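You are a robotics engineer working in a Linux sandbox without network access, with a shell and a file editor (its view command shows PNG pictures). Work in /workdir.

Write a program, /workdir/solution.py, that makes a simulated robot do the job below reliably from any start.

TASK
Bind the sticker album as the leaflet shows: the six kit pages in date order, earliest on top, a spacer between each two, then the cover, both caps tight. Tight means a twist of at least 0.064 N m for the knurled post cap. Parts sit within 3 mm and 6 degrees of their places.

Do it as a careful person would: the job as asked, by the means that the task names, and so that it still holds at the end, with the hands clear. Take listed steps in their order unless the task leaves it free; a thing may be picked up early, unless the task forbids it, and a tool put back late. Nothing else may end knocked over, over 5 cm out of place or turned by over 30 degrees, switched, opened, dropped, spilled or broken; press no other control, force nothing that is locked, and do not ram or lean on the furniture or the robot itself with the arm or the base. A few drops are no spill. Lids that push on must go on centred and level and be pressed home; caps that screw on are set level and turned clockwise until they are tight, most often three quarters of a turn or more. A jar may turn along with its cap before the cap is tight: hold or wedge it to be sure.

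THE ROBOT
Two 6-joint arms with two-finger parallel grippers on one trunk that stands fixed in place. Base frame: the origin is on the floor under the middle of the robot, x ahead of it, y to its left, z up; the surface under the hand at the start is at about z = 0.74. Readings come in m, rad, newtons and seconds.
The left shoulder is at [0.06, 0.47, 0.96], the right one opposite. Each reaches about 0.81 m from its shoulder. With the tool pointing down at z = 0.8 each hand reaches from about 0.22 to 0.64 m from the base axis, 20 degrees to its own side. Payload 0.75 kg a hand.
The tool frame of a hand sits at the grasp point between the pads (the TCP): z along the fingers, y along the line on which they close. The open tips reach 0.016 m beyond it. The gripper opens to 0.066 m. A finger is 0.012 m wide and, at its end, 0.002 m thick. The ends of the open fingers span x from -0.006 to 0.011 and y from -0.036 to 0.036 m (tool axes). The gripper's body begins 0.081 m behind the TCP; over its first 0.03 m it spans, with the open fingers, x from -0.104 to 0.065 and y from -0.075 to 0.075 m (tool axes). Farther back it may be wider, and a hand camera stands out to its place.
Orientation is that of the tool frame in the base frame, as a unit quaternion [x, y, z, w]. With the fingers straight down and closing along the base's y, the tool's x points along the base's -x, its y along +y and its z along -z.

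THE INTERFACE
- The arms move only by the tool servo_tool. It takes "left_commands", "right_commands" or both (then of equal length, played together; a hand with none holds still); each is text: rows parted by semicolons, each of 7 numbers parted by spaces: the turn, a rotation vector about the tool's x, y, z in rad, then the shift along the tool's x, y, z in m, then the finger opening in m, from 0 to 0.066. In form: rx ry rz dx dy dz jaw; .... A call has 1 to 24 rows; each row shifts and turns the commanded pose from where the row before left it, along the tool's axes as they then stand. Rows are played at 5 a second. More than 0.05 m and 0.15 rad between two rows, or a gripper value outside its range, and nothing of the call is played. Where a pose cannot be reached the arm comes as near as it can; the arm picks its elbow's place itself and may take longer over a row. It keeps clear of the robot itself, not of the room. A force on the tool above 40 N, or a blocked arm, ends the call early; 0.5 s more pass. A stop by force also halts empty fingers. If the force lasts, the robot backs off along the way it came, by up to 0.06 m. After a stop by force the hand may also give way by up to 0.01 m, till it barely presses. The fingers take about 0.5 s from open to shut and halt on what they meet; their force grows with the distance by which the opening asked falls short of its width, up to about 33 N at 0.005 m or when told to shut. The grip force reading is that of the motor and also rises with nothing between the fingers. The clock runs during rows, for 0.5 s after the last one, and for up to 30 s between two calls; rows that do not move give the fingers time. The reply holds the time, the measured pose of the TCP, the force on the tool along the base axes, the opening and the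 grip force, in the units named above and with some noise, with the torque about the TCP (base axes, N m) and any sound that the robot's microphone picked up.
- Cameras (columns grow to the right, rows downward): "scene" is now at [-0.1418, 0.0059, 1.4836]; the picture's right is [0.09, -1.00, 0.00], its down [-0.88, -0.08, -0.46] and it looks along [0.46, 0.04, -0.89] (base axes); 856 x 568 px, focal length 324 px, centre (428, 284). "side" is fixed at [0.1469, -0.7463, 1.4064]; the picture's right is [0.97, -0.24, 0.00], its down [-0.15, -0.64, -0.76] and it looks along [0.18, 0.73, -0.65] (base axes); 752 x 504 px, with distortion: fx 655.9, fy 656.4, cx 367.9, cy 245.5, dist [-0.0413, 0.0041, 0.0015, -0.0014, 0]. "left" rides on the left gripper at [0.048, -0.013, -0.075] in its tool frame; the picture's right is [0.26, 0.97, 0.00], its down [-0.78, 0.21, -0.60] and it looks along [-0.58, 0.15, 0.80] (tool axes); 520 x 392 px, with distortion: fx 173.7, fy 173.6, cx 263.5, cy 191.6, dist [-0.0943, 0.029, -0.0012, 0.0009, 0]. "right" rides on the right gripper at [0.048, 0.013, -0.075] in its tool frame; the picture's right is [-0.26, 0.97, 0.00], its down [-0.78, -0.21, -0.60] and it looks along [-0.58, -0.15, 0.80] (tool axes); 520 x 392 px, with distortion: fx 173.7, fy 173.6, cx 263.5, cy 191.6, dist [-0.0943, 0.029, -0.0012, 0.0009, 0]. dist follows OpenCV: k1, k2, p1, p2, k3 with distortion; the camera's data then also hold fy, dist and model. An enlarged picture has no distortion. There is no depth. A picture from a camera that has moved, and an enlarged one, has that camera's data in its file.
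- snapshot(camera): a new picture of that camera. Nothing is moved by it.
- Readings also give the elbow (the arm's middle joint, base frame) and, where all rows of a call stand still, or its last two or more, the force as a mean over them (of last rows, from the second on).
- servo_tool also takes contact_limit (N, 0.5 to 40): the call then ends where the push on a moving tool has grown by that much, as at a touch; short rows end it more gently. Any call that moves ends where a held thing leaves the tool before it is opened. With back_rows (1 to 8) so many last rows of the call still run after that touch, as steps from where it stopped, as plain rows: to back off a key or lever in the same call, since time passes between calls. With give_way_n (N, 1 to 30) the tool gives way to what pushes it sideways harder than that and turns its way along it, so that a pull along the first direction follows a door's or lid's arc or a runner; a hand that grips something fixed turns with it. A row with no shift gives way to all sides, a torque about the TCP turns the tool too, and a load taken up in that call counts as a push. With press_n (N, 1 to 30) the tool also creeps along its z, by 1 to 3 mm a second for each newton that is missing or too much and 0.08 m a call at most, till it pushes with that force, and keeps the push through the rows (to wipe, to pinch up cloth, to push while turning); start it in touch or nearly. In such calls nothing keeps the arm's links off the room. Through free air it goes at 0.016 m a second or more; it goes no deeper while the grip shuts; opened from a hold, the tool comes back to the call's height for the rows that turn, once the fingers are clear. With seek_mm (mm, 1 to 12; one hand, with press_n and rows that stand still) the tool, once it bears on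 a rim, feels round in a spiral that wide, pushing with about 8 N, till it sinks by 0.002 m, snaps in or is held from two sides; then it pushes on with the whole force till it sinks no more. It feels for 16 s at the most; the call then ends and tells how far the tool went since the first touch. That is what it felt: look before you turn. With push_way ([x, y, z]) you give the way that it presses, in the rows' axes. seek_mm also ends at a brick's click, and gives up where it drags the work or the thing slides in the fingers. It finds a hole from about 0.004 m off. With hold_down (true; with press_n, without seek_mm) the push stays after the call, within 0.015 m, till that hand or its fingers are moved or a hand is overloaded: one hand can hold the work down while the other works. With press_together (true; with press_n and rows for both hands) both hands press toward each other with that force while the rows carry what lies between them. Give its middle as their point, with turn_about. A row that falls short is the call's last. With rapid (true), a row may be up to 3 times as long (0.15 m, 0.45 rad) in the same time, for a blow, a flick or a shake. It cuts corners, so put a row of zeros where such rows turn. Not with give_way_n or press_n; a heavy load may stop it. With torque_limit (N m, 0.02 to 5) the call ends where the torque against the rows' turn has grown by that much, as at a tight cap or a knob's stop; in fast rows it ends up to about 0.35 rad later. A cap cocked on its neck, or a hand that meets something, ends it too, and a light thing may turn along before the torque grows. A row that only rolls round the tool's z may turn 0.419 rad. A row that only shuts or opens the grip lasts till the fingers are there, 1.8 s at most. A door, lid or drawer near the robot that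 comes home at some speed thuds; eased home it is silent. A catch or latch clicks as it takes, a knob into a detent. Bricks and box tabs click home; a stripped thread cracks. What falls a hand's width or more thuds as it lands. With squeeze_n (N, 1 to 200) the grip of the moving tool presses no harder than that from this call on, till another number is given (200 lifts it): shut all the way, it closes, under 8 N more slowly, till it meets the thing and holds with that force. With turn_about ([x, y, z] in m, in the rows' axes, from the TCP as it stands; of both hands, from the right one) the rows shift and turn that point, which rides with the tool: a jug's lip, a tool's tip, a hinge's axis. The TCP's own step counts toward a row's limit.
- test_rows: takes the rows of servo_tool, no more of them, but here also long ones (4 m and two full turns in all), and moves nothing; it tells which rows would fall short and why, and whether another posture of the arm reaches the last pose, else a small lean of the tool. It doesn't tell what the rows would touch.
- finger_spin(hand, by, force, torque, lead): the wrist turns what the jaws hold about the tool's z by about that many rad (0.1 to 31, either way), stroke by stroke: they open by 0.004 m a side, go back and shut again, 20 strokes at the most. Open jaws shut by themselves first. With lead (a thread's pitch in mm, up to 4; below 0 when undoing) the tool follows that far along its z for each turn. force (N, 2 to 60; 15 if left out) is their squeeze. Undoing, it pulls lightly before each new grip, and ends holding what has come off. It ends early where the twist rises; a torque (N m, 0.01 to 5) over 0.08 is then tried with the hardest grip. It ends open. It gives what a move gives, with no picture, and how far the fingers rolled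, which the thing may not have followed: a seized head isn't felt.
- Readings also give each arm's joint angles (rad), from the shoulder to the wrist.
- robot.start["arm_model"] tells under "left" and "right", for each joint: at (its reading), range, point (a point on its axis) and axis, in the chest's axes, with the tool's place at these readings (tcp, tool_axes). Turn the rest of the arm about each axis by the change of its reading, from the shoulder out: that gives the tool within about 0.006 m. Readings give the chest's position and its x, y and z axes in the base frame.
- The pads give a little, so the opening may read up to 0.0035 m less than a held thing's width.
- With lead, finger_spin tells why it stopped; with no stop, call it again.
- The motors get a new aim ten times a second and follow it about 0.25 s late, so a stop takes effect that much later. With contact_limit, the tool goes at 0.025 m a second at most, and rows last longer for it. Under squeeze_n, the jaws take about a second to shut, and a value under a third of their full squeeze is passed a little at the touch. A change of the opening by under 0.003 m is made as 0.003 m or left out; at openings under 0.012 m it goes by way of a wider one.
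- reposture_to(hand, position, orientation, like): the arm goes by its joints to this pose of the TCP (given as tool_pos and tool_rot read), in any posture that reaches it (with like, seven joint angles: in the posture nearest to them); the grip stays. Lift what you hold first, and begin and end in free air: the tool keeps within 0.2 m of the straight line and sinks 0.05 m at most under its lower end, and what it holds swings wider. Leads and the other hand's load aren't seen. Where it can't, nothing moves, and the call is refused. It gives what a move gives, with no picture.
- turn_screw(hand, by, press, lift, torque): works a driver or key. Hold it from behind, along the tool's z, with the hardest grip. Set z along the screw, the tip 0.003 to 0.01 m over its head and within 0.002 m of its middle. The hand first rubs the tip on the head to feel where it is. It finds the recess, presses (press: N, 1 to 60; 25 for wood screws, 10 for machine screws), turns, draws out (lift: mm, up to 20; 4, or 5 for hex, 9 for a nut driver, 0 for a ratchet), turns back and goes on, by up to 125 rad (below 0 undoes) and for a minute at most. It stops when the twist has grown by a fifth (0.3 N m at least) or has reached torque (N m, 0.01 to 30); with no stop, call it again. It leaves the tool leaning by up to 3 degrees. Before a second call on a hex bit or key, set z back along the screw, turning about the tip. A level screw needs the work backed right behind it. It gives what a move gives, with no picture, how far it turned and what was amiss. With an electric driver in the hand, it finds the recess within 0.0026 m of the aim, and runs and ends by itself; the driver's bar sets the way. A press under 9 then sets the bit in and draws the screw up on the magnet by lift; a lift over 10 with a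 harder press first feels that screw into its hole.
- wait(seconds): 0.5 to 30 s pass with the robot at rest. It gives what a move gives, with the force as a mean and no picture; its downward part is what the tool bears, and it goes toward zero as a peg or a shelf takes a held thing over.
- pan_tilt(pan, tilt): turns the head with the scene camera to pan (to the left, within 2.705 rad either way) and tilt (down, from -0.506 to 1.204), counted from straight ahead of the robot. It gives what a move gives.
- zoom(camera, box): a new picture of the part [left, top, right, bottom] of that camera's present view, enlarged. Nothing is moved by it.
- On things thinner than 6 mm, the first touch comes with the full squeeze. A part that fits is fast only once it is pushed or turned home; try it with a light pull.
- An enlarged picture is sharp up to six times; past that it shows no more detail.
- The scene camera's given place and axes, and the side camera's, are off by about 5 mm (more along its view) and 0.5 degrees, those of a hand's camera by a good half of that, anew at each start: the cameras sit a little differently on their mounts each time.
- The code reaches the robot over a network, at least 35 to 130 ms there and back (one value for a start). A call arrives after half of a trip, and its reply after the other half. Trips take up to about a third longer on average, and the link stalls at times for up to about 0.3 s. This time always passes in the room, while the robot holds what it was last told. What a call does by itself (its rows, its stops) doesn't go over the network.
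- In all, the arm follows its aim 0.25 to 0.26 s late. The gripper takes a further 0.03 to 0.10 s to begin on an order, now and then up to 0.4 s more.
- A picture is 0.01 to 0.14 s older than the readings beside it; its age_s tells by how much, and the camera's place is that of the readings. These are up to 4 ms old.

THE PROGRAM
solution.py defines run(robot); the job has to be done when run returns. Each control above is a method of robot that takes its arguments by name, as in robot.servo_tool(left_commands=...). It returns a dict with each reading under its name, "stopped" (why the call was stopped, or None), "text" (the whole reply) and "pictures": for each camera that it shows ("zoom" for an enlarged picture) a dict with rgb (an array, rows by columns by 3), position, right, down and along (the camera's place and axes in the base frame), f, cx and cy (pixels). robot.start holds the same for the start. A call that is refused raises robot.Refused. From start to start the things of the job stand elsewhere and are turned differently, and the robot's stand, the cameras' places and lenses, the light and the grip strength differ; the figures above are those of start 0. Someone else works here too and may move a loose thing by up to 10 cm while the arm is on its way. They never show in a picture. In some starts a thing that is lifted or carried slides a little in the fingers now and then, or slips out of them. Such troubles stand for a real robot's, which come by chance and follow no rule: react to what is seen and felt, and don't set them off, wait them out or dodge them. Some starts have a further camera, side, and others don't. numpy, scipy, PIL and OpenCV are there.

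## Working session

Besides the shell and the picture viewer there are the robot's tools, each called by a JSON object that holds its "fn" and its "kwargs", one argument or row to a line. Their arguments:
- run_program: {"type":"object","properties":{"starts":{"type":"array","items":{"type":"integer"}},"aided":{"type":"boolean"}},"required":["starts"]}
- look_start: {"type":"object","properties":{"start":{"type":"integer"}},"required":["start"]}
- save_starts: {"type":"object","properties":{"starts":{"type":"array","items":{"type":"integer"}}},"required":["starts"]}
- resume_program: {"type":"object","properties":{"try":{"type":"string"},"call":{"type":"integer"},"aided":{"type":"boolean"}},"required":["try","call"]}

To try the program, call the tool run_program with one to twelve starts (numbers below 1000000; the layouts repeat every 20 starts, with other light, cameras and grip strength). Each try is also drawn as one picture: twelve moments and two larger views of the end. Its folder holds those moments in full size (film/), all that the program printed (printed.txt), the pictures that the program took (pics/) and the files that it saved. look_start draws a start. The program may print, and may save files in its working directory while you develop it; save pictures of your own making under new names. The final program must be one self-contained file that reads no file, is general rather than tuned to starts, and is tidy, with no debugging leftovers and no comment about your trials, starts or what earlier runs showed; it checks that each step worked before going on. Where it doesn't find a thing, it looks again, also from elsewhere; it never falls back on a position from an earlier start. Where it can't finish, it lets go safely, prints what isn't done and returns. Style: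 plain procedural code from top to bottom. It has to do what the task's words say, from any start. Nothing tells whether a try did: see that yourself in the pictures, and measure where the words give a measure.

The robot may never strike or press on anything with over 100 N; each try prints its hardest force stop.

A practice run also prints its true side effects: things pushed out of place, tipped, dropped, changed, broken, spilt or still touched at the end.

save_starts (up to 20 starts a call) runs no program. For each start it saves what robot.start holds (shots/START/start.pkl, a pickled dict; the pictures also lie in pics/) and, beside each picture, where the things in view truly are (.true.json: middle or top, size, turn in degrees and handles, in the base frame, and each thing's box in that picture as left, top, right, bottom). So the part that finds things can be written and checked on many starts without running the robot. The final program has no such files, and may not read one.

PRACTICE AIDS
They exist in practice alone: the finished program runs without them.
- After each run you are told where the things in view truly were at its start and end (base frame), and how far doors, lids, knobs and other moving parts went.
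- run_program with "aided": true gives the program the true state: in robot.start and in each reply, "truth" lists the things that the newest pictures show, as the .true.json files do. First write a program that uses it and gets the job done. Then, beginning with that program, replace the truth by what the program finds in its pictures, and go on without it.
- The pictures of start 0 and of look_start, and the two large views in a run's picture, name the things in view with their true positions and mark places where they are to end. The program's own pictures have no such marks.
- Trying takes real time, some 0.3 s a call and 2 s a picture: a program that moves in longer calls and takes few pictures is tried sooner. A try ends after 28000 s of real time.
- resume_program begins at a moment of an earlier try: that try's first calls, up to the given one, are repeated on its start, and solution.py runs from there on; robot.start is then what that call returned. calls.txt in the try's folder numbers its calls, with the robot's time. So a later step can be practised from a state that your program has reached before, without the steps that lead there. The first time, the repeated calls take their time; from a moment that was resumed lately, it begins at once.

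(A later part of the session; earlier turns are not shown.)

```bash
cd /workdir; cat dev/b_vis.py; cat dev/d_look.py
```

```text
# ---------------------------------------------------------------- what the parts look like
# An edge is a row of: middle (3), half its length (3), the way across it (3), its sort.
# Brightness falls along the way across a white or wooden edge; a grid line is a bright ridge.

WHITE_EDGE, WOOD_EDGE, GRID_LINE, ANY_EDGE = range(4)


def box_edges(box, z, sort, corner=0.0, piece=11.0):
    x0, x1, y0, y1 = box
    rows = []
    for axis, low, high, sides in ((0, x0, x1, (y0, y1)), (1, y0, y1, (x0, x1))):
        ends = np.linspace(low + corner, high - corner, max(1, round((high - low) / piece)) + 1)
        for a, b in zip(ends, ends[1:]):
            for side, way in zip(sides, (-1, 1)):
                row = np.zeros(10)
                row[[axis, 1 - axis, 2, 3 + axis]] = np.array([(a + b) / 2, side, z, 0.45 * (b - a)]) * MM
                row[7 - axis], row[9] = way, sort
                rows.append(row)
    return np.array(rows)


def ring_edges(y, z, radius, sort, angles):
    return np.array([np.r_[np.array([radius * c, y + radius * s, z, -0.7 * s, 0.7 * c, 0]) * MM, -c, -s, 0, sort]
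                     for c, s in zip(np.cos(np.radians(angles)), np.sin(np.radians(angles)))])


def hole_edges(z, sort, angles=range(0, 360, 45)):
    return np.vstack([ring_edges(y / MM, z, 2.97, sort, angles) for y in (-HOLE_Y, HOLE_Y)])


def shaded_spacer_edges():
    """A spacer in the hand's shadow, seen from its -x side: top, near lower edge, and the holes' far lower rims."""
    lower = box_edges((-10, 10, -28, 28), 0, ANY_EDGE, 0.5, 8.0)
    return np.vstack([box_edges((-10, 10, -28, 28), 3, ANY_EDGE, 0.5, 8.0), lower[lower[:, 6] < 0],
                      hole_edges(3, ANY_EDGE, range(0, 360, 30)), hole_edges(0, ANY_EDGE, (-25, 0, 25))])


def cap_edges():
    """A cap seen from its -x side: the upper rim and the near part of the lower rim."""
    return np.vstack([ring_edges(0, 12, 7.95, ANY_EDGE, range(0, 360, 15)), ring_edges(0, 0, 7.95, ANY_EDGE, range(120, 241, 10))])


def grid_edges():
    along_y = [[x, y, 0, 0, 0.0075, 0, 1, 0, 0, GRID_LINE]
               for x in np.linspace(-0.14, 0.14, 15) for y in np.linspace(-0.33, 0.33, 34)]
    along_x = [[x, y, 0, 0.0075, 0, 0, 0, 1, 0, GRID_LINE]
               for x in np.linspace(-0.13, 0.13, 14) for y in np.linspace(-0.34, 0.34, 35)]
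    return np.array(along_y + along_x)


def moved_edges(T, edges):
    R = T[:3, :3].T
    return np.hstack([apply(T, edges[:, :3]), edges[:, 3:6] @ R, edges[:, 6:9] @ R, edges[:, 9:]])


EDGES = {
    "page": np.vstack([box_edges(panel, 4, WHITE_EDGE, 2.0) for panel in PANELS]),
    "cover": box_edges(COVER_LABEL, 3, WHITE_EDGE, 3.0, 5.0),
    "spacer": np.vstack([box_edges((-10, 10, -28, 28), 3, WHITE_EDGE, 0.5, 6.0), hole_edges(3, WHITE_EDGE)]),
    "shaded spacer": shaded_spacer_edges(),
    "cap": cap_edges(),
    "stops": np.vstack([box_edges(stop, 2.5, WOOD_EDGE, 0.5, 12.0) for stop in STOPS]),
    "grid": grid_edges(),
}
OUTLINE = {"page": (-167, 11, -28, 28, 4), "cover": (-155, 11, -29, 29, 3), "spacer": (-10, 10, -28, 28, 3),
           "back": (-169, 11, -29, 29, 3), "cap": (-8, 8, -8, 8, 14)}


def kind_of(name):
    return "page" if name in PAGES else name.split()[0]


def inside(box, x, y, margin=0.0):
    return (x > box[0] - margin) & (x < box[1] + margin) & (y > box[2] - margin) & (y < box[3] + margin)


def paint(name, x, y):
    """Colour of a part's top at places x, y (mm, its own frame); NaN where the part isn't."""
    kind = kind_of(name)
    colour = np.full(x.shape + (3,), np.nan, np.float32)
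    if kind == "page":
        tab = PAGES[name][2] / MM
        colour[inside((-154, 11, -28, 28), x, y) | inside((-167, -153, tab - 4.5, tab + 4.5), x, y)] = PAGES[name][1]
        for panel in PANELS:
            colour[inside(panel, x, y)] = WHITE
    elif kind == "cover":
        colour[inside(OUTLINE[kind], x, y)] = BLACK
        colour[inside(COVER_LABEL, x, y)] = WHITE
        for cx, cy, outer, inner in FLOWERS:
            radius = np.hypot(x - cx, y - cy)
            colour[(radius < outer) & (radius > inner)] = YELLOW
    elif kind == "spacer":
        colour[inside(OUTLINE[kind], x, y)] = WHITE
        colour[np.hypot(x, abs(y) - HOLE_Y / MM) < 3] = BLACK
    elif kind == "back":
        colour[inside(OUTLINE[kind], x, y)] = BLACK
        for stop in STOPS:
            colour[inside(stop, x, y)] = WOOD
    return colour


# ---------------------------------------------------------------- pictures

def view_of(picture):
    axes = np.array([picture["right"], picture["down"], picture["along"]], float).T
    u, _, vt = np.linalg.svd(axes)
    return {"rgb": picture["rgb"].astype(np.float32), "read": pose(picture["position"], u @ vt),
            "f": np.array([picture["f"], picture.get("fy", picture["f"])]),
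            "c": np.array([picture["cx"], picture["cy"]]) - 0.5, "dist": picture.get("dist")}


def project(view, points):
    """Pixels of points given in the camera's frame; far outside the picture if behind it."""
    depth = np.maximum(points[..., 2], 1e-4)
    x, y = np.clip(points[..., 0] / depth, -9, 9), np.clip(points[..., 1] / depth, -9, 9)
    if view["dist"] is not None:
        k1, k2, p1, p2, k3 = view["dist"]
        r = x * x + y * y
        g = 1 + r * (k1 + r * (k2 + r * k3))
        x, y = x * g + 2 * p1 * x * y + p2 * (r + 2 * x * x), y * g + p1 * (r + 2 * y * y) + 2 * p2 * x * y
    return np.stack([x, y], -1) * view["f"] + view["c"]


def in_picture(view, pixels, margin=1):
    height, width = view["rgb"].shape[:2]
    return inside((margin, width - 1 - margin, margin, height - 1 - margin), pixels[..., 0], pixels[..., 1])


def sample(image, pixels):
    table = np.clip(pixels, -1e4, 1e4).astype(np.float32).reshape(len(pixels), -1, 2)
    values = cv2.remap(image, table, None, cv2.INTER_LINEAR)
    return values.reshape(pixels.shape[:-1] + image.shape[2:])


def hidden(points, eye, blockers):
    """Which points the eye can't see because the top of one of the (kind, pose) blockers is in the way."""
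    result = np.zeros(len(points), bool)
    for kind, T in blockers:
        local, origin = apply(inv(T), points) / MM, apply(inv(T), eye) / MM
        for z in (0, OUTLINE[kind][4]):
            share = (z - origin[2]) / np.minimum(local[:, 2] - origin[2], -1e-6)
            hit = origin + (local - origin) * share[:, None]
            result |= (local[:, 2] < OUTLINE[kind][4] - 1) & (share > 0) & inside(OUTLINE[kind], hit[:, 0], hit[:, 1], 2.0)
    return result


def measure_edges(view, edges, reach):
    """Look for each edge (camera frame) within reach of where it is expected.

    Gives which edges were in view, which were found, their pixels, their normals and a sigma.
    """
    middle, half, across, sort = edges[:, :3], edges[:, 3:6], edges[:, 6:9], edges[:, 9]
    centre = project(view, middle)
    along = (project(view, middle + half) - project(view, middle - half)) / 2
    normal = along[:, ::-1] * [1, -1] / np.maximum(np.linalg.norm(along, axis=1), 1e-9)[:, None]
    scale = ((project(view, middle + across * MM) - centre) * normal).sum(1)
    normal, scale = normal * np.sign(scale)[:, None], abs(scale)
    grid = sort == GRID_LINE
    span = np.maximum(reach / MM * scale, 2.0)
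    step = np.maximum(np.maximum(span / 13, 0.5), grid * 0.25 * scale)
    shown = in_picture(view, centre + along, 3) & in_picture(view, centre - along, 3) & (scale > np.where(grid, 0.45, 0.2))
    found, pixels = shown.copy(), centre.copy()
    if shown.any():
        ticks = np.arange(-20, 21)
        offsets = step[shown, None] * ticks
        patch = sample(view["rgb"], centre[shown, None, None] + normal[shown, None, None] * offsets[..., None, None]
                       + along[shown, None, None] * np.linspace(-1, 1, 12)[:, None])
        level = np.choose(sort[shown, None, None].astype(int), [patch.min(3), patch[..., 0], patch.mean(3), 0]).mean(2) + 8
        change = np.linalg.norm(gaussian_filter1d(patch.mean(2), 1.4, axis=1, order=1, mode="nearest"), axis=2)
        fall = -gaussian_filter1d((level / 255) ** 1.8, 1.4, axis=1, order=1, mode="nearest")
        ridge = gaussian_filter1d(np.log(level), 1.2, axis=1) - gaussian_filter1d(np.log(level), 3.5, axis=1)
        matlike = ((patch[..., 2] > patch[..., 0] + 6) & (patch[..., 2] < 2.6 * patch[..., 0] + 10)).mean(2) > 0.9
        ridge[cv2.erode(matlike.astype(np.uint8), np.ones((1, 13))) == 0] = -1
        response = np.choose(sort[shown, None].astype(int), [fall, fall, ridge, change])
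        peak = np.where(abs(offsets) <= span[shown, None], response, -1e9).argmax(1).clip(5, 35)
        rows = np.arange(len(peak))
        a, b, c = (response[rows, peak + k] for k in (-1, 0, 1))
        pixels[shown] += normal[shown] * (step[shown] * (peak - 20 + 0.5 * (a - c) / np.minimum(a - 2 * b + c, -1e-9)))[:, None]
        before, after = level[rows, peak - 4], level[rows, peak + 4]
        falls = (before > 1.25 * after) & (before - after > 18)
        stands_out = (b > 0.004) & (np.minimum(a, c) > -1) & (abs(np.log(before / after)) < 0.12)
        clear = np.choose(sort[shown].astype(int), [falls, falls, stands_out, b > 2.0])
        found[shown] = clear & (b >= a) & (b >= c)
        shown[shown] = found[shown] | np.where(grid[shown], matlike[:, 14:27].all(1), (level.max(1) > 45) | (sort[shown] == ANY_EDGE))
    sigma = np.where(grid, np.hypot(0.35, 0.35 * scale), np.hypot(0.2, 0.1 * scale))
    return shown, found, pixels, normal, sigma, scale


def fit_edges(views, edges, T, spread, reaches, prior=None):
    """Refine T, the pose of a set of edges in the camera's frame.

    The pose is varied along its own axes, about its own origin; spread is the sigma of the prior
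    pose in these six, or their covariance. Gives the pose, its covariance, and which edges were in view and which fitted.
    """
    prior = T if prior is None else prior
    stiffness = np.linalg.inv(spread) if np.ndim(spread) == 2 else np.diag(1 / np.asarray(spread) ** 2)
    for reach in reaches:
        seen = [measure_edges(view, moved_edges(T, edges), reach) for view in views]
        for narrowing in (1.0, 0.6, 0.35, 0.2, 0.2):
            H, g = stiffness.copy(), np.zeros(6)
            off = inv(T) @ prior
            g += stiffness @ np.r_[off[:3, 3], rotvec(off)]
            fitted = np.zeros(len(edges), bool)
            for view, (_, found, pixels, normal, sigma, scale) in zip(views, seen):
                points = edges[found, :3]
                base = project(view, apply(T, points))
                miss = ((pixels[found] - base) * normal[found]).sum(1)
                shifts = [np.broadcast_to(e, points.shape) for e in np.eye(3)] + [np.cross(e, points) for e in np.eye(3)]
                J = np.stack([((project(view, apply(T, points + 1e-5 * s)) - base) * normal[found]).sum(1) / 1e-5
                              for s in shifts], 1)
                width = np.maximum(2 * sigma[found], narrowing * 0.5 * reach / MM * scale[found])
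                weight = 1 / (1 + (miss / width) ** 2) ** 2 / sigma[found] ** 2
                H += J.T @ (J * weight[:, None])
                g += J.T @ (weight * miss)
                fitted[np.flatnonzero(found)[abs(miss) < 2.5 * sigma[found]]] = True
            step = np.linalg.solve(H, g)
            T = T @ pose(step[:3], step[3:])
    return T, np.linalg.inv(H), np.any([s[0] for s in seen], 0), fitted


def colour_features(rgb):
    """Whiteness, red against green and yellow against blue."""
    r, g, b = np.moveaxis(rgb, -1, 0)
    return np.stack([rgb.min(-1), r - g, (r + g) / 2 - b], -1)


def search_colours(view, points, colours, T, spread, rounds=14):
    """Rough pose of coloured points in the camera's frame, by a random search that narrows round T."""
    image = cv2.GaussianBlur(view["rgb"], (0, 0), 1.5)
    image = np.dstack([colour_features(image), image.max(2)]).astype(np.float32)
    dark = 0.22 * np.percentile(image[..., 3], 90)
    wanted = colour_features(colours)
    chance = np.random.default_rng(0)
    mean, cover = np.zeros(6), np.diag(np.asarray(spread) ** 2)
    for number in range(rounds):
        steps = chance.multivariate_normal(mean, cover, 900 if number == 0 else 250)
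        moved = points @ np.swapaxes(rot(steps[:, 3:]), 1, 2) + steps[:, None, :3]
        pixels = project(view, apply(T, moved))
        values = sample(image, pixels)
        weight = (in_picture(view, pixels) & (values[..., 3] > dark))[..., None].astype(np.float32)
        count = weight.sum(1, keepdims=True) + 1e-6
        a = (values[..., :3] - (values[..., :3] * weight).sum(1, keepdims=True) / count) * weight
        b = (wanted - (wanted * weight).sum(1, keepdims=True) / count) * weight
        score = (a * b).sum((1, 2)) / np.sqrt((a * a).sum((1, 2)) * (b * b).sum((1, 2)) + 1e-6)
        score -= 0.003 * ((steps / spread) ** 2).sum(1)
        best = steps[np.argsort(-score)[:30]]
        mean, cover = best.mean(0), 1.5 * np.cov(best.T) + 0.1 * cover
    return T @ pose(mean[:3], mean[3:]), score.max()


# ---------------------------------------------------------------- looking

def snapshot(job, camera):
    return view_of(job["robot"].snapshot(camera=camera)["pictures"][camera])


def zoom(job, camera, points):
    """An enlarged picture of these points, given in the camera's frame."""
    wide = job["wide"][camera]
    height, width = wide["rgb"].shape[:2]
    pixels = np.clip(project(wide, np.asarray(points)), 0, (width - 1, height - 1))
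    half = np.maximum(np.ptp(pixels, axis=0) / 2, (width / 14, height / 14))
    middle = np.clip((pixels.min(0) + pixels.max(0)) / 2, half, (width, height) - half)
    box = [int(v) for v in (*(middle - half), *(middle + half))]
    return view_of(job["robot"].zoom(camera=camera, box=box)["pictures"]["zoom"])


def corners(box, z=0.0):
    return np.array([[x, y, z] for x in box[:2] for y in box[2:4]])


def top_view(views, camera, frame, box, size):
    """The pictures redrawn as if seen from above, on the plane of frame; rows run along y, columns along x."""
    x, y = np.meshgrid(np.arange(box[0], box[1], size), np.arange(box[2], box[3], size))
    points = apply(inv(camera) @ frame, np.dstack([x, y, 0 * x]))
    total, count = np.zeros(x.shape + (3,), np.float32), np.zeros(x.shape + (1,), np.float32)
    for view in views:
        pixels = project(view, points)
        blur = 0.35 * np.linalg.norm(pixels[len(x) // 2, 1] - pixels[len(x) // 2, 0]) + 0.1
        shown = in_picture(view, pixels)[..., None]
        total += sample(cv2.GaussianBlur(view["rgb"], (0, 0), blur), pixels) * shown
        count += shown
    return total / np.maximum(count, 1)


def find_board(job):
    """Find the blue mat with the scene camera, and that camera's true pose over it."""
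    robot = job["robot"]
    for pan, tilt in ((0.0, 0.92), (0.25, 0.8), (-0.25, 1.05)):
        robot.pan_tilt(pan=pan, tilt=tilt)
        view = job["wide"]["scene"] = snapshot(job, "scene")
        box, size = (0.15, 0.95, -0.7, 0.7), 0.002
        red, _, blue = np.moveaxis(top_view([view], view["read"], flat(0, 0, MAT_Z), box, size), 2, 0)
        mask = cv2.morphologyEx(((blue > 1.2 * red + 4) & (blue > 35)).astype(np.uint8), cv2.MORPH_OPEN, np.ones((3, 3)))
        outlines = cv2.findContours(mask, cv2.RETR_EXTERNAL, cv2.CHAIN_APPROX_SIMPLE)[0]
        if not outlines:
            continue
        rim = cv2.boxPoints(cv2.minAreaRect(max(outlines, key=cv2.contourArea))) * size + (box[0], box[2])
        short = min(rim[1] - rim[0], rim[2] - rim[1], key=np.linalg.norm)
        yaw = np.arctan(short[1] / short[0])
        board = flat(*rim.mean(0), MAT_Z, yaw) @ flat(np.linalg.norm(short) / 2 - MAT_HALF[0], 0, 0)
        job["board"], job["scene"] = board, view["read"]
        views = board_pictures(job)
        edges = np.vstack([EDGES["grid"], moved_edges(flat(*JIG_ON_MAT, 0), EDGES["stops"])])
        T, _, shown, fitted = fit_edges(views, edges, inv(view["read"]) @ board, [0.01] * 3 + [0.7 * DEG] * 3,
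                                        (0.007, 0.004, 0.002, 0.0015))
        if fitted.sum() > 150 and fitted[edges[:, 9] == WOOD_EDGE].mean() > 0.5:
            seen = view["read"] @ T
            job["board"] = flat(seen[0, 3], seen[1, 3], MAT_Z, yaw_of(seen))
            job["scene"] = job["board"] @ inv(T)
            job["posts"] = job["back"] = job["board"] @ flat(*JIG_ON_MAT, 0)
            return views
    raise Unfinished("the board was not found")


SURVEY_BOX = (-0.21, 0.23, -0.46, 0.46)


def board_pictures(job):
    x0, x1, y0, y1 = SURVEY_BOX
    return [zoom(job, "scene", apply(inv(job["scene"]) @ job["board"], corners(half)))
            for half in ((x0, x1, y0, 0.01), (x0, x1, -0.01, y1))]


def matches(image, name, size, count):
    """The best places (score, x, y, yaw) of a part's pattern in a top view of SURVEY_BOX."""
    kind = kind_of(name)
    x0, x1, _, y1, _ = OUTLINE[kind]
    middle = (x0 + x1) / 2
    radius = int(np.hypot((x1 - x0) / 2 + 6, y1 + 6) * MM / size) + 1
    u, v = np.meshgrid(*[np.arange(-radius, radius + 1) * size / MM] * 2)
    channels = slice(0, 3 if kind == "cover" else 1)
    features = colour_features(image)[..., channels]
    energy = (features ** 2).sum(2)
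    best, best_yaw = np.full(image.shape[:2], -1.0), np.zeros(image.shape[:2])
    for yaw in np.arange(0, 180 if kind == "spacer" else 360, 4) * DEG:
        x, y = middle + u * np.cos(yaw) + v * np.sin(yaw), v * np.cos(yaw) - u * np.sin(yaw)
        mask = inside(OUTLINE[kind], x, y, 5 if kind == "spacer" else 0).astype(np.float32)
        colour = paint(name, x, y)
        pattern = colour_features(np.where(np.isnan(colour), np.float32(MAT), colour))[..., channels]
        pattern = (pattern - pattern[mask > 0].mean(0)) * mask[..., None]
        product, spread = 0, cv2.filter2D(energy, -1, mask)
        for k in range(pattern.shape[2]):
            product = product + cv2.filter2D(features[..., k], -1, pattern[..., k])
            spread -= cv2.filter2D(features[..., k], -1, mask) ** 2 / mask.sum()
        score = product / np.sqrt((pattern ** 2).sum() * (np.maximum(spread, 0) + 200 * mask.sum()))
        best_yaw[score > best] = yaw
        best = np.maximum(best, score)
    places = []
    for _ in range(count):
        row, column = np.unravel_index(best.argmax(), best.shape)
        yaw = wrap(best_yaw[row, column])
        centre = flat(SURVEY_BOX[0] + column * size, SURVEY_BOX[2] + row * size, 0, yaw)
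        places.append((best[row, column], centre @ flat(-middle * MM, 0, 0)))
        cv2.circle(best, (int(column), int(row)), int(0.014 / size), -1, -1)
    return places


def fit_flat_part(views, camera, kind, T, spread, reaches=(0.004, 0.002, 0.001)):
    """Refine a part's pose T. Gives the pose, how many of its edges fitted, and their share of those in view."""
    centre = flat(EDGES[kind][:, 0].mean(), 0, 0)
    seen, _, shown, fitted = fit_edges(views, moved_edges(inv(centre), EDGES[kind]), inv(camera) @ T @ centre, spread, reaches)
    return camera @ seen @ inv(centre), fitted.sum(), fitted.sum() / max(shown.sum(), 1)


def frame_colour(views, camera, T):
    """A page's colour between its white panels, as a share of their white."""
    border = [[x, y, 4] for x in (-14.5, -43.8, -78.4, -112.5, -149) for y in range(-20, 21, 5)]
    white = [[x, y, 4] for x in (-49, -74, -83, -108, -117, -142) for y in range(-16, 17, 4)]
    found = []
    for points in (border, white):
        pixels = [project(view, apply(inv(camera) @ T, np.array(points) * MM)) for view in views]
        found.append(np.median(np.vstack([sample(view["rgb"], p[:, None])[in_picture(view, p), 0]
                                          for view, p in zip(views, pixels)]), axis=0))
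    return found[0] / found[1]


def hue_and_value(share):
    return np.r_[(share - share.mean()) / np.linalg.norm(share - share.mean()), share.max()]


def on_posts(job, T):
    return np.linalg.norm(gap(T, job["back"])[:2]) < 0.004


def centre_of(name, T):
    return apply(T, (sum(OUTLINE[kind_of(name)][:2]) / 2 * MM, 0, 0))


def covered(job, points, margin, things):
    """Which points lie over or under one of the things, each a (name, pose)."""
    result = np.zeros(points.shape[:-1], bool)
    for name, T in things:
        local = apply(inv(T), points) / MM
        result |= inside(OUTLINE[kind_of(name)], local[..., 0], local[..., 1], margin / MM)
    return result


def levelled(job, views, name, T):
    """Depth is what the scene camera sees worst: put a part that lies level onto its riser or onto the mat."""
    middle = centre_of(name, T)
    on_riser = not job["risers"] or any(np.linalg.norm(centre_of(*riser)[:2] - middle[:2]) < 0.012 for riser in job["risers"])
    z = MAT_Z + RISER * on_riser
    if tilt_of(T) > 2 * DEG or abs(middle[2] - z) > 0.0055:
        return T
    ray = middle - job["scene"][:3, 3]
    guess = flat(*(T[:3, 3] + ray * (z - middle[2]) / ray[2])[:2], z, yaw_of(T))
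    return fit_flat_part(views, job["scene"], kind_of(name), guess, [0.004, 0.004, 1e-5, 1e-4, 1e-4, 0.05], (0.002, 0.001))[0]


def find_flat_parts(job, views):
    """Poses of the pages, the cover and the spacers that lie about, by kind."""
    camera, size = job["scene"], 0.002
    image = top_view(views, camera, raised(job["board"], 0.010), SURVEY_BOX, size)
    found = {"page": [], "cover": [], "spacer": []}
    for name, count in (("red", 20), ("cover", 3), ("spacer", 12)):
        kind = kind_of(name)
        tries = []
        for score, place in matches(image, name, size, count):
            if score > 0.45:
                guess = raised(job["board"] @ place, RISER - 0.001)
                turned = guess @ flat(2 * EDGES[kind][:, 0].mean(), 0, 0, np.pi)
                for T in (guess, turned) if kind == "page" else (guess,):
                    T, _, share = fit_flat_part(views, camera, kind, T, [0.004, 0.004, 0.004, 0.02, 0.02, 0.05])
                    tries.append((share + 0.2 * score, share, T))
        for _, share, T in sorted(tries, key=lambda t: -t[0]):
            apart = [np.linalg.norm(centre_of(name, T) - centre_of(name, U)) for U in found[kind]]
            if share > 0.5 and min(apart, default=1) > (0.015 if kind == "spacer" else 0.04):
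                found[kind].append(T)
    return {kind: [levelled(job, views, kind, T) for T in poses if not on_posts(job, T)] for kind, poses in found.items()}


def find_caps(job, views, others):
    """Rough places of the brass caps that stand about."""
    size, frame = 0.001, raised(job["board"], CAP_HEIGHT / 2)
    red, green, blue = np.moveaxis(top_view(views, job["scene"], frame, SURVEY_BOX, size), 2, 0)
    x, y = np.meshgrid(np.arange(*SURVEY_BOX[:2], size), np.arange(*SURVEY_BOX[2:], size))
    free = ~covered(job, apply(frame, np.dstack([x, y, 0 * x])), 0.006, others)
    brass = (blue < 0.55 * green) & (green > 0.62 * red) & (green < red) & (red > 30) & free
    shape = cv2.getStructuringElement(cv2.MORPH_ELLIPSE, (21, 17)).astype(np.float32)
    ring = np.pad(shape, 6) / shape.sum() * 1.4 - 0.4 / shape.sum()
    score = cv2.filter2D(brass.astype(np.float32), -1, ring)
    caps = []
    while score.max() > 0.35 and len(caps) < 2:
        row, column = np.unravel_index(score.argmax(), score.shape)
        print("cap score", score.max())
        caps.append(job["board"] @ flat(x[row, column], y[row, column], 0))
        cv2.circle(score, (int(column), int(row)), 14, 0, -1)
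    return caps


def survey(job, views=None):
    """Find all loose parts with the scene camera."""
    if views is None:
        for arm in job["arms"]:
            park(job, arm)
        views = board_pictures(job)
    loose = find_flat_parts(job, views)
    parts = {"cover": T for T in loose["cover"][:1]}
    parts.update({"spacer %d" % k: T for k, T in enumerate(loose["spacer"])})
    names = [name for name in PAGES if name not in job["bound"]]
    if loose["page"] and names:
        cost = [[np.linalg.norm(hue_and_value(frame_colour(views, job["scene"], T))
                                - hue_and_value(np.divide(PAGES[name][1], WHITE))) ** 2 for name in names] for T in loose["page"]]
        parts.update({names[n]: loose["page"][p] for p, n in zip(*linear_sum_assignment(cost)) if cost[p][n] < 0.4})
    job["risers"] = job["risers"] or list(parts.items())
    caps = find_caps(job, views, [("back", job["back"]), *parts.items()])
    job["parts"] = {**parts, **{"cap %d" % k: T for k, T in enumerate(caps)}}
    for n, T in job["parts"].items():
        L = inv(job["board"]) @ T
        print("   ", n, (L[:3, 3] / MM).round(1), (rotvec(L) / DEG).round(1), end=";")
    print()
```

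```bash
cd /workdir; cat dev/e_hand.py; cat dev/f_plan.py; cat dev/g_stack.py
```

```text
# ---------------------------------------------------------------- the hand cameras

def finger_edges(width):
    """The outline of both fingertips in the tips frame: end, far inner edge and near outer edge."""
    rows = []
    for side in (-1, 1):
        near, far = (np.array([x, side * width / 2 / MM, 0]) for x in (5.07, -5.07))
        for start, way, into in ((near, far - near, (0, 0, -1)), (far, 14 * np.array([-0.351, side * 0.098, -1]), (1, 0, 0)),
                                 (near + (0, side * 1.6, 0), 8 * np.array([0.197, side * 0.448, -1]), (-1, 0, 0))):
            rows += [np.r_[(start + way * share) * MM, way * 0.1 * MM, into, WOOD_EDGE] for share in (0.25, 0.5, 0.75)]
    return np.array(rows)


def find_fingertips(job, arm):
    """Measure where the fingertips lie before the hand's camera, whose mount is known only roughly."""
    for opening in (0.045, 0.030, 0.056):
        set_jaw(job, arm, opening)
        edges = finger_edges(arm["width"])
        guess = inv(arm["mount"]) @ arm["tips"]
        view = zoom(job, arm["name"], apply(guess, corners((-0.022, 0.016, -0.012 - opening / 2, 0.012 + opening / 2), -0.004)))
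        fits = [fit_edges([view], edges, guess @ flat(x, y, 0), [0.004] * 3 + [0.3 * DEG] * 3, (0.004, 0.002, 0.001), guess)
                for x in (0, -0.003, 0.003) for y in (0, -0.003, 0.003)]
        T, _, _, fitted = max(fits, key=lambda fit: fit[3].sum())
        print(arm["name"], "tips", fitted.sum(), (arm["mount"] @ T)[:3, 3] / MM, rotvec(arm["mount"] @ T) / DEG)
        if fitted.mean() > 0.75:
            arm["tips"] = arm["mount"] @ T
            return
    raise Unfinished("the %s fingertips were not seen" % arm["name"])


def lying(job):
    """(name, pose) of all that lies on the board."""
    return [("back", job["back"]), *job["bound"].items(), *job["parts"].items()]


def board_colours(job):
    """Points scattered over the board and round it, and the colours that they should have."""
    spots = np.random.default_rng(0).uniform((-0.19, -0.39, 0), (0.19, 0.39, 0), (14000, 3))
    on_mat = (abs(spots[:, :2]) < MAT_HALF).all(1)
    points, colours = apply(job["board"], spots), np.where(on_mat[:, None], MAT, WOOD).astype(np.float32)
    for name, T in lying(job):
        local = apply(inv(T), points) / MM
        colour = paint(name, local[:, 0], local[:, 1])
        painted = ~np.isnan(colour[:, 0])
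        colours[painted], points[painted, 2] = colour[painted], T[2, 3] + OUTLINE[kind_of(name)][4] * MM
    return points, colours


def colour_guess(job, view, camera, pivot, blockers):
    """The pivot's rough pose in the camera's frame, from the colours of all that lies on the board."""
    points, colours = board_colours(job)
    near = np.random.default_rng(1).random(len(points)) < (0.15 / np.linalg.norm(points - camera[:3, 3], axis=1)) ** 2
    use = near & in_picture(view, project(view, apply(inv(camera), points)), -20) & ~hidden(points, camera[:3, 3], blockers)
    return search_colours(view, apply(inv(pivot), points[use][:1500]), colours[use][:1500], inv(camera) @ pivot,
                          np.array([0.007] * 3 + [3 * DEG] * 3))[0]


def look(job, arm):
    """Take a picture with the hand's camera and learn from the board in it where the hand truly is.

    Gives whether the board was made out, by edges that run both ways.
    """
    view = job["wide"][arm["name"]] = snapshot(job, arm["name"])
    arm["read"] = view["read"] @ inv(arm["mount"])
    camera = camera_of(arm)
    pivot = pose(tips_of(arm)[:3, 3])
    blockers = [(kind_of(name), T) for name, T in lying(job)]
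    if arm["held"]:
        blockers.append((kind_of(arm["held"]), tips_of(arm) @ arm["grip"]))
    edges = np.vstack([moved_edges(job["board"], EDGES["grid"]), moved_edges(job["back"], EDGES["stops"])]
                      + [moved_edges(T, EDGES[kind_of(name)]) for name, T in job["parts"].items()
                         if abs(T[2, 3] - MAT_Z - RISER) < 1e-4])
    edges = moved_edges(inv(pivot), edges[~hidden(edges[:, :3], camera[:3, 3], blockers)])
    edges = edges[in_picture(view, project(view, apply(inv(camera) @ pivot, edges[:, :3])), -40)]
    across = abs(edges[:, 6]) > abs(edges[:, 7])
    A = error_map(arm, arm["q"])[:3]
    unsure = np.sqrt(np.trace(A @ arm["doubt"] @ A.T)) > 0.002
    expected = inv(camera) @ pivot
    guess = expected if arm["known"] else colour_guess(job, view, camera, pivot, blockers)
    best, best_share = None, 0
    for number, (x, y) in enumerate(sorted([(x, y) for x in (0, -0.006, 0.006) for y in (0, -0.006, 0.006)], key=np.linalg.norm)):
        T, doubt, shown, fitted = fit_edges([view], edges, guess @ flat(x, y, 0), [0.005] * 3 + [2 * DEG] * 3, (0.004, 0.002, 0.0012), guess)
        share = min((fitted & way).sum() / ((shown & way).sum() + 6) for way in (across, ~across))
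        if share > best_share:
            best, best_share = (pivot @ inv(T) @ inv(arm["mount"]), doubt), share
            note = (number, [(int((shown & way).sum()), int((fitted & way).sum())) for way in (across, ~across)])
        if best_share > (0.6 if unsure else 0.45):
            break
    if best:
        print("  look", arm["name"], "%.2f" % best_share, unsure, number, note, "moved", (gap(best[0] @ arm["tips"], tips_of(arm)) / ([MM] * 3 + [DEG] * 3)).round(1),
              "sd", (np.sqrt(np.diag(best[1])) / ([MM] * 3 + [DEG] * 3)).round(2))
    if best_share > 0.3:
        learn_error(arm, best[0], 4 * best[1] + np.diag([0.1 * MM] * 3 + [0.03 * DEG] * 3) ** 2)
    return best_share > 0.3


def fit_near(views, camera, name, T, spread, pivot=0.0):
    """Pose of a part that lies or is held about at T, seen from close by, and the share of its edges that fit.

    The spread is that of shifts along the part's axes and of turns about the point at x = pivot.
    """
    kind, offset = kind_of(name), flat(pivot, 0, 0)
    guess = inv(camera) @ T @ offset
    if kind in ("spacer", "cap"):
        edges, reaches, views = EDGES["shaded spacer" if kind == "spacer" else kind], (0.0012, 0.0008, 0.0005), views[-1:]
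        starts = [guess @ pose((x * MM, y * MM, 0), (0, tilt * DEG, 0)) for x in np.arange(-6, 7, 1.5)
                  for y, tilt in (((0, 0), (-2, 0), (2, 0)) if spread[1] > MM else ((0, 0), (0, -1.7 * spread[4] / DEG), (0, 1.7 * spread[4] / DEG)))]
    else:
        edges, reaches = EDGES[kind], (0.002, 0.001, 0.0007)
        x0, x1, y0, y1, top = OUTLINE[kind]
        spots = np.random.default_rng(0).uniform((x0, y0, top), (x1, y1, top), (1000, 3))
        colours = paint(name, spots[:, 0], spots[:, 1])
        painted = ~np.isnan(colours[:, 0])
        starts = [guess, search_colours(views[0], apply(inv(offset), spots[painted] * MM), colours[painted], guess, np.array(spread), 10)[0]]
    fits = [fit_edges(views, moved_edges(inv(offset), edges), start, spread, reaches, guess) for start in starts]
    U, _, shown, fitted = max(fits, key=lambda fit: fit[3].sum())
    return camera @ U @ inv(offset), fitted.sum() / max(shown.sum(), 0.4 * len(edges))

# ---------------------------------------------------------------- what each arm can reach

GRIPPER = np.array([[x, y, z] for x in np.linspace(-0.104, 0.065, 9) for y in np.linspace(-0.075, 0.075, 7)
                    for z in (-0.097, -0.127)] + [[x, 0, z] for x in (-0.04, 0.04) for z in (-0.16, -0.2, -0.24)])
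GRIP_PLACES = {"spacer": (0, -3), "page": (-70, -85, -100, -115), "cover": (-65, -80, -95, -110)}


def strain(job, arm, tips):
    """For each of a stack of poses: zero if easy, growing toward the limits of reach and room, infinite beyond."""
    wrist = (tips @ inv(arm["tips"]) @ (0, 0, -0.1997, 1))[:, :3] - arm["error"][12:15] - arm["points"][1]
    distance = np.linalg.norm(wrist, axis=1)
    ahead = wrist * (1, 1, 0) / np.hypot(*wrist[:, :2].T)[:, None]
    forearm_slope = np.arccos(np.minimum(distance / 0.6058, 1)) - np.arcsin(wrist[:, 2] / distance)
    wrist_bend = np.arctan2(-tips[:, 2, 2], (tips[:, :3, 2] * ahead).sum(1)) - forearm_slope
    wrist_roll = abs(np.arctan2((tips[:, :3, 1] * ahead).sum(1), np.cross(ahead, tips[:, :3, 1])[:, 2]))
    points = GRIPPER @ np.swapaxes(tips[:, :3, :3], 1, 2) + tips[:, None, :3, 3]
    x, y, z = np.moveaxis(apply(inv(job["back"]), points), -1, 0)
    album = max([T[2, 3] - MAT_Z for T in job["bound"].values()], default=0)
    board = z - np.where(inside(OUTLINE["back"], x / MM, y / MM, 10), album, 0.006)
    platform = np.maximum(points[..., 0] - 0.18, points[..., 2] - 0.835)
    leaflet = 0.87 * (0.066 + 0.565 * z - x)
    room = np.minimum(board, np.minimum(platform, leaflet)).min(1)
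    cost = (np.maximum(distance - 0.56, 0) / 0.02) ** 2 + (np.maximum(0.03 - room, 0) / 0.015) ** 2
    cost += (np.maximum(28 * DEG - wrist_bend, 0) / (8 * DEG)) ** 2 + 0.25 * wrist_roll ** 2
    turned = (tips[:, 1, 1] < -0.1) | (wrist_roll > 150 * DEG)
    return np.where((distance < WRIST_REACH) & (room > 0.008) & (wrist_bend > 8 * DEG) & ~turned, cost, np.inf)


def cap_grip(pitch):
    """The fingertips' pose on a cap: the pads' middle on its axis, the tips clear of what it stands on."""
    return pose((0, 0, 0.0095 + 0.002 * np.sin(pitch)), leaning(0, pitch)) @ pose((0, 0, 0.0055))


def grips(name):
    """Ways to take a part: the fingertips' poses in its frame, and how awkward each is."""
    if kind_of(name) == "cap":
        pitches = np.arange(0, 49, 3)
        return np.array([cap_grip(pitch * DEG) for pitch in pitches]), (pitches / 20) ** 2
    places = GRIP_PLACES[kind_of(name)]
    choices = [(x, pitch) for x in places for pitch in range(0, 49, 3)]
    return (np.array([pose((x * MM, 0, 0), leaning(0, pitch * DEG)) for x, pitch in choices]),
            np.array([((pitch - 10) / 15) ** 2 + ((x - places[0]) / (4 if places[0] == 0 else 30)) ** 2 for x, pitch in choices]))


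def grip_strain(job, arm, T, poses):
    return np.maximum(strain(job, arm, T @ poses), strain(job, arm, raised(T, 0.035) @ poses))


def faces(name, T):
    """The poses that stand for the same placing of a part."""
    if kind_of(name) == "cap":
        return [flat(*T[:3, 3], yaw * DEG) for yaw in sorted(range(-90, 91, 15), key=abs)]
    return sorted([T, T @ flat(0, 0, 0, np.pi)], key=lambda U: -U[0, 0]) if kind_of(name) == "spacer" else [T]


def resting_places(job, name):
    """Where a part can wait for the other hand, with room for the fingers beside it: (cost, pose)."""
    x0, x1, y0, y1, _ = OUTLINE[kind_of(name)]
    outline = np.array([[x, y, 0] for x in np.linspace(x0 - 5, x1 + 5, 2 + (x1 - x0) // 12)
                        for y in np.linspace(y0 - 13, y1 + 13, 8)]) * MM
    middle = flat(-(x0 + x1) / 2 * MM, 0, 0)
    spots = np.array([job["board"] @ flat(x, y, 0, yaw * DEG) @ middle for x in np.arange(-0.14, -0.04, 0.005)
                      for y in np.arange(-0.2, 0.2, 0.005) for yaw in (0, -20, 20, -45, 45)])
    others = [thing for thing in lying(job) if thing[0] != name]
    points = outline @ np.swapaxes(spots[:, :3, :3], 1, 2) + spots[:, None, :3, 3]
    spots = spots[~(covered(job, points, 0.001, others + job["risers"]) | (points[..., 0] < 0.195)).any(1)]
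    places = [(11, T) for T in spots[::1 + len(spots) // 300]]
    for first, T in job["risers"]:
        T = faces(first, T)[0]
        if kind_of(first) == kind_of(name) and not covered(job, apply(T, outline), 0.0, others).any():
            places.append((7, T))
    return places


def plan_carry(job, names, goal):
    """Choose among these parts, the arms and the grips: (name, arm, its pose, grip, where to).

    A part that no arm can bring straight to its goal goes first to a place on the mat from which one can.
    """
    poses, awkward = grips(names[0])
    arms = job["arms"]
    starts = [(name, k, T, awkward + grip_strain(job, arm, T, poses))
              for name in names for T in faces(name, job["parts"][name]) for k, arm in enumerate(arms)]
    goals = [min(faces(names[0], goal), key=lambda U: (awkward + grip_strain(job, arm, U, poses)).min()) for arm in arms]
    ends = [grip_strain(job, arm, U, poses) for arm, U in zip(arms, goals)]
    options = [((cost + ends[k]).min(), name, k, T, poses[(cost + ends[k]).argmin()], goals[k]) for name, k, T, cost in starts]
    if min(option[0] for option in options) > 7 + 9 * (kind_of(names[0]) == "cap"):
        for detour, place in resting_places(job, names[0]):
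            there = [grip_strain(job, arm, place, poses) for arm in arms]
            onward = detour + min((awkward + a + b).min() for a, b in zip(there, ends))
            options += [(onward + (cost + there[k]).min(), name, k, T, poses[(cost + there[k]).argmin()], place)
                        for name, k, T, cost in starts]
    cost, name, k, T, grip, target = min(options, key=lambda option: option[0])
    if cost == np.inf:
        raise Unfinished("the %s lies out of reach" % names[0])
    print("PLAN", name, arms[k]["name"], "cost %.1f" % cost, "x %.0f pitch %.0f" % (grip[0, 3] / MM, np.arccos(-grip[2, 2]) / DEG),
          "direct yaws %.0f %.0f" % (yaw_of(T) / DEG, yaw_of(target) / DEG) if target is goals[k] else ((inv(job["board"]) @ target)[:3, 3].round(3), round(yaw_of(target) / DEG)))
    return name, arms[k], T, grip, target

# ---------------------------------------------------------------- pages, spacers and cover

SQUEEZE = 14
CARRY_Z = MAT_Z + POST_TOP + 0.022
TIP_CORNERS = np.array([[-0.005, 0, 0], [0.005, 0, 0]])
CLOSE_BOX = {"spacer": (-16, 16, -36, 36), "cover": (-65, 12, -34, 34), "cap": (-16, 16, -16, 16)}
UNITS = np.array([MM] * 3 + [DEG] * 3)


def lowest_tip(tips):
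    return apply(tips, TIP_CORNERS)[:, 2].min()


def held_pose(arm):
    return tips_of(arm) @ arm["grip"]


def rise(job, arm, z=CARRY_Z):
    here = tips_of(arm)
    if here[2, 3] < z - 0.005:
        move(job, arm, at_height(here, z), step=0.015)


def go_over(job, arm, tips, opening=OPEN):
    """Clear the way, and bring the open hand over a pose, at a height that passes all on the board."""
    for other in job["arms"]:
        if other is not arm:
            park(job, other)
    rise(job, arm)
    arm["jaw"] = opening
    move(job, arm, at_height(tips, CARRY_Z + (0.015 if arm["known"] else 0.035)))


def sure_look(job, arm):
    """Look; if the board isn't made out, look again from higher up."""
    for _ in range(3):
        if look(job, arm):
            return
        move(job, arm, raised(tips_of(arm), 0.02))
    raise Unfinished("the %s hand's camera does not find the board" % arm["name"])


def close_views(job, arm, name, T):
    """The last picture of the hand's camera and, for a part with little on it to see, an enlarged one."""
    views = [job["wide"][arm["name"]]]
    if name not in PAGES:
        box = CLOSE_BOX[kind_of(name)]
        points = np.vstack([corners(box, z) for z in (0, OUTLINE[kind_of(name)][4])]) * MM
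        views.append(zoom(job, arm["name"], apply(inv(camera_of(arm)) @ T, points)))
    return views


def find_lying(job, arm, name, T, spread):
    """The pose of a part that should lie about at T, seen with the hand's camera, or None."""
    sure_look(job, arm)
    U, share = fit_near(close_views(job, arm, name, T), camera_of(arm), name, T, spread, (inv(T) @ tips_of(arm))[0, 3] * (name in PAGES))
    print("  lying", name, "%.2f" % share, (gap(U, T) / UNITS).round(1))
    return U if share > 0.6 else None


def check_grip(job, arm):
    """Look, and see how the held part sits in the fingers. Gives how it has shifted, or None if it isn't seen there."""
    look(job, arm)
    name, T = arm["held"], held_pose(arm)
    U, share = fit_near(close_views(job, arm, name, T), camera_of(arm), name, T,
                        (0.004, 0.0003, 0.002, *((0.5 * DEG, DEG) if kind_of(name) == "cap" else (2 * DEG, 6 * DEG)), 0.7 * DEG), inv(arm["grip"])[0, 3])
    print("  grip %.2f" % share, (gap(U, T) / UNITS).round(1))
    if share < 0.55:
        return None
    arm["grip"] = inv(tips_of(arm)) @ U
    return gap(U, T)


def let_go(job, arm):
    arm["held"] = None
    set_jaw(job, arm, min(arm["width"] + 0.014, OPEN))
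    rise(job, arm)


def sink(job, arm, tips, step=0.004, slack=0.001):
    """Go down to a pose, and on for as long as friction keeps the hand above it."""
    stop = move(job, arm, tips, step=step)
    extra = 0.0
    for _ in range(3):
        short = tips_of(arm)[2, 3] - tips[2, 3]
        if stop or short < slack or arm["force"][2] > 7:
            break
        extra += short
        stop = move(job, arm, raised(tips, -extra), step=0.01)
    print("  sunk", (gap(tips_of(arm), tips) / UNITS).round(1), "extra %.1f" % (extra / MM), arm["force"])
    return stop


def grip_pose(name, T, grip):
    """The fingertips' pose on a lying part: a little below its underside, or else on the mat."""
    tips = T @ grip
    return tips if kind_of(name) == "cap" else raised(tips, max(tips[2, 3] - 0.004, MAT_Z + 0.0003) - lowest_tip(tips))


def take(job, arm, name, T, grip):
    """Pick a part up by its side edges. False if it wasn't there or didn't come up."""
    width = 2 * OUTLINE[kind_of(name)][3] * MM
    go_over(job, arm, T @ grip, min(width + 0.016, OPEN))
    sure_look(job, arm)
    for attempt in range(5):
        tips = T @ grip
        stop = settle(job, arm, raised(tips, tips[2, 3] + (0.013 if attempt == 0 else 0.009) - lowest_tip(tips)))
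        T = None if stop else find_lying(job, arm, name, T, (0.004, 0.004, 0.003, 2 * DEG, 2 * DEG, 3 * DEG))
        if T is None:
            break
        if tilt_of(T) < 3 * DEG:
            T = flat(*T[:2, 3], apply(T, (grip[0, 3], 0, 0))[2], yaw_of(T))
        miss = gap(tips_of(arm), T @ grip)
        print("  over", (miss / UNITS).round(1))
        if np.linalg.norm(miss[:2]) < 0.002 and abs(miss[5]) < 1.5 * DEG:
            break
    else:
        T = None
    if T is None:
        rise(job, arm)
        return False
    tips = grip_pose(name, T, grip)
    sink(job, arm, tips)
    set_jaw(job, arm, 0.0, squeeze_n=200 if kind_of(name) == "cap" else SQUEEZE)
    print("  width %.1f" % (arm["width"] / MM))
    if abs(arm["width"] - width + 0.001) > 0.003:
        let_go(job, arm)
        return False
    seen = inv(tips_of(arm)) @ T
    arm["held"], arm["grip"] = name, pose(seen[:3, 3] * (1, 0, 1), (0, rotvec(seen[:3, :3] @ DOWN)[1], 0)) @ pose(turn=DOWN)
    del job["parts"][name]
    if move(job, arm, raised(tips_of(arm), 0.016), step=0.008) or check_grip(job, arm) is None:
        sink(job, arm, raised(tips, 0.002))
        let_go(job, arm)
        return False
    return True


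def lowest_point(name):
    return -0.003 if name == "cover" else 0.0


def lost(arm):
    return arm["width"] < 2 * OUTLINE[kind_of(arm["held"])][3] * MM - 0.006


def line_up(job, arm, posts):
    """Bring the held part's holes to just over the posts."""
    over = raised(posts, POST_TOP + 0.002 - lowest_point(arm["held"]))
    for attempt in range(12):
        tips = over @ inv(arm["grip"])
        if strain(job, arm, tips[None])[0] == np.inf or settle(job, arm, tips, trust=max(1 / (attempt + 2), 0.25)):
            return False
        for looked in (False, True):
            miss = gap(held_pose(arm), over)
            error = np.hypot(abs(miss[0]) + HOLE_Y * abs(miss[5]), miss[1])
            print("  lined", looked, (miss / UNITS).round(1))
            if error > 0.0006 + 0.0001 * attempt or abs(miss[2]) > 0.0015 + 0.0001 * attempt:
                break
            if looked:
                return True
            if check_grip(job, arm) is None:
                return False
    return False


def thread(job, arm, posts):
    """Bring the held part's holes down over the posts, tapping anew while a rim rests on a post's tip."""
    low = lowest_point(arm["held"])
    over = at_height(posts, CARRY_Z + 0.004)
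    if move(job, arm, at_height(held_pose(arm), over[2, 3]) @ inv(arm["grip"]), over @ inv(arm["grip"])):
        return False
    if check_grip(job, arm) is None:
        return False
    for tap in range(8):
        if settle(job, arm, raised(posts, POST_TOP + 0.009 - low) @ inv(arm["grip"]), trust=0.8 if tap == 0 else 0.3):
            return False
        if (tap == 0 and check_grip(job, arm) is None) or not line_up(job, arm, posts):
            return False
        grip = arm["grip"]
        for depth in (0.0045, 0.0065):
            move(job, arm, raised(posts, POST_TOP - depth - low) @ inv(grip), step=0.0015)
            hand = gap(held_pose(arm), posts)
            shift = None if lost(arm) else check_grip(job, arm)
            if shift is None:
                return False
            short = held_pose(arm)[2, 3] + low - posts[2, 3] - POST_TOP
            print("TAP", arm["held"], tap, depth, (hand / UNITS).round(1), (gap(held_pose(arm), posts) / UNITS).round(1), arm["force"])
            if short < -0.0035 or (short < -0.0025 and depth > 0.005):
                return True
            if abs(shift[4]) > 1.5 * DEG and short > -0.0015:
                break
    return False


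def set_down(job, arm, place):
    """Lay the held part down. Gives where it should now lie, or None if it was lost on the way."""
    tips = place @ inv(arm["grip"])
    rise(job, arm)
    move(job, arm, at_height(tips, CARRY_Z))
    for clearance in (0.012, 0.006):
        if lost(arm):
            return None
        check_grip(job, arm)
        tips = place @ inv(arm["grip"])
        tips = raised(tips, max(MAT_Z + 0.0015 - lowest_tip(tips), 0.001))
        settle(job, arm, raised(tips, clearance))
    sink(job, arm, tips, slack=0.0015)
    here = held_pose(arm)
    return None if lost(arm) else flat(*here[:2, 3], place[2, 3], yaw_of(here))


def album_picture(job):
    for arm in job["arms"]:
        park(job, arm)
    return zoom(job, "scene", apply(inv(job["scene"]) @ job["back"], corners((-0.19, 0.08, -0.06, 0.06), 0.01)))


def seated(job, name, goal):
    """Whether the part lies on top of the album, over both posts."""
    view = album_picture(job)
    T, count, share = fit_flat_part([view], job["scene"], kind_of(name), goal, [0.0007, 0.002, 0.003, 0.03, 0.02, 0.03])
    print("SEATED", name, count, "%.2f" % share, (gap(T, goal) / UNITS).round(1))
    return share > 0.5 and abs(gap(T, goal)[2]) < 0.002


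def bind(job, wanted, goal):
    """Bring one part to its place on the posts, starting afresh from a look at the board when a step fails."""
    for _ in range(10):
        names = [name for name in job["parts"] if name.split()[0] == wanted]
        if not names:
            survey(job)
            continue
        name, arm, T, grip, target = plan_carry(job, names, goal)
        if not take(job, arm, name, T, grip):
            survey(job)
            continue
        place = None
        if target is not goal or not (thread(job, arm) or lost(arm)):
            place = set_down(job, arm, T if target is goal else target)
        let_go(job, arm)
        if place is not None:
            job["parts"][name] = place
            continue
        if seated(job, name, goal):
            job["bound"][name if wanted != "spacer" else "spacer bound %d" % len(job["bound"])] = goal
            return
        raise Unfinished("not seated")
    raise Unfinished("the %s could not be put on the posts" % wanted)


def stack(job):
    """The pages from the latest to the earliest with a spacer between each two, then the cover."""
    steps = []
    for number, name in enumerate(sorted(PAGES, key=lambda name: PAGES[name][0], reverse=True)):
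        steps += [(name, 3 + 4 * number), ("spacer", 4 + 4 * number)]
    for name, level in steps[:-1] + [("cover", 3 + 4 * len(PAGES))]:
        bind(job, name, raised(job["back"], level * MM))
```

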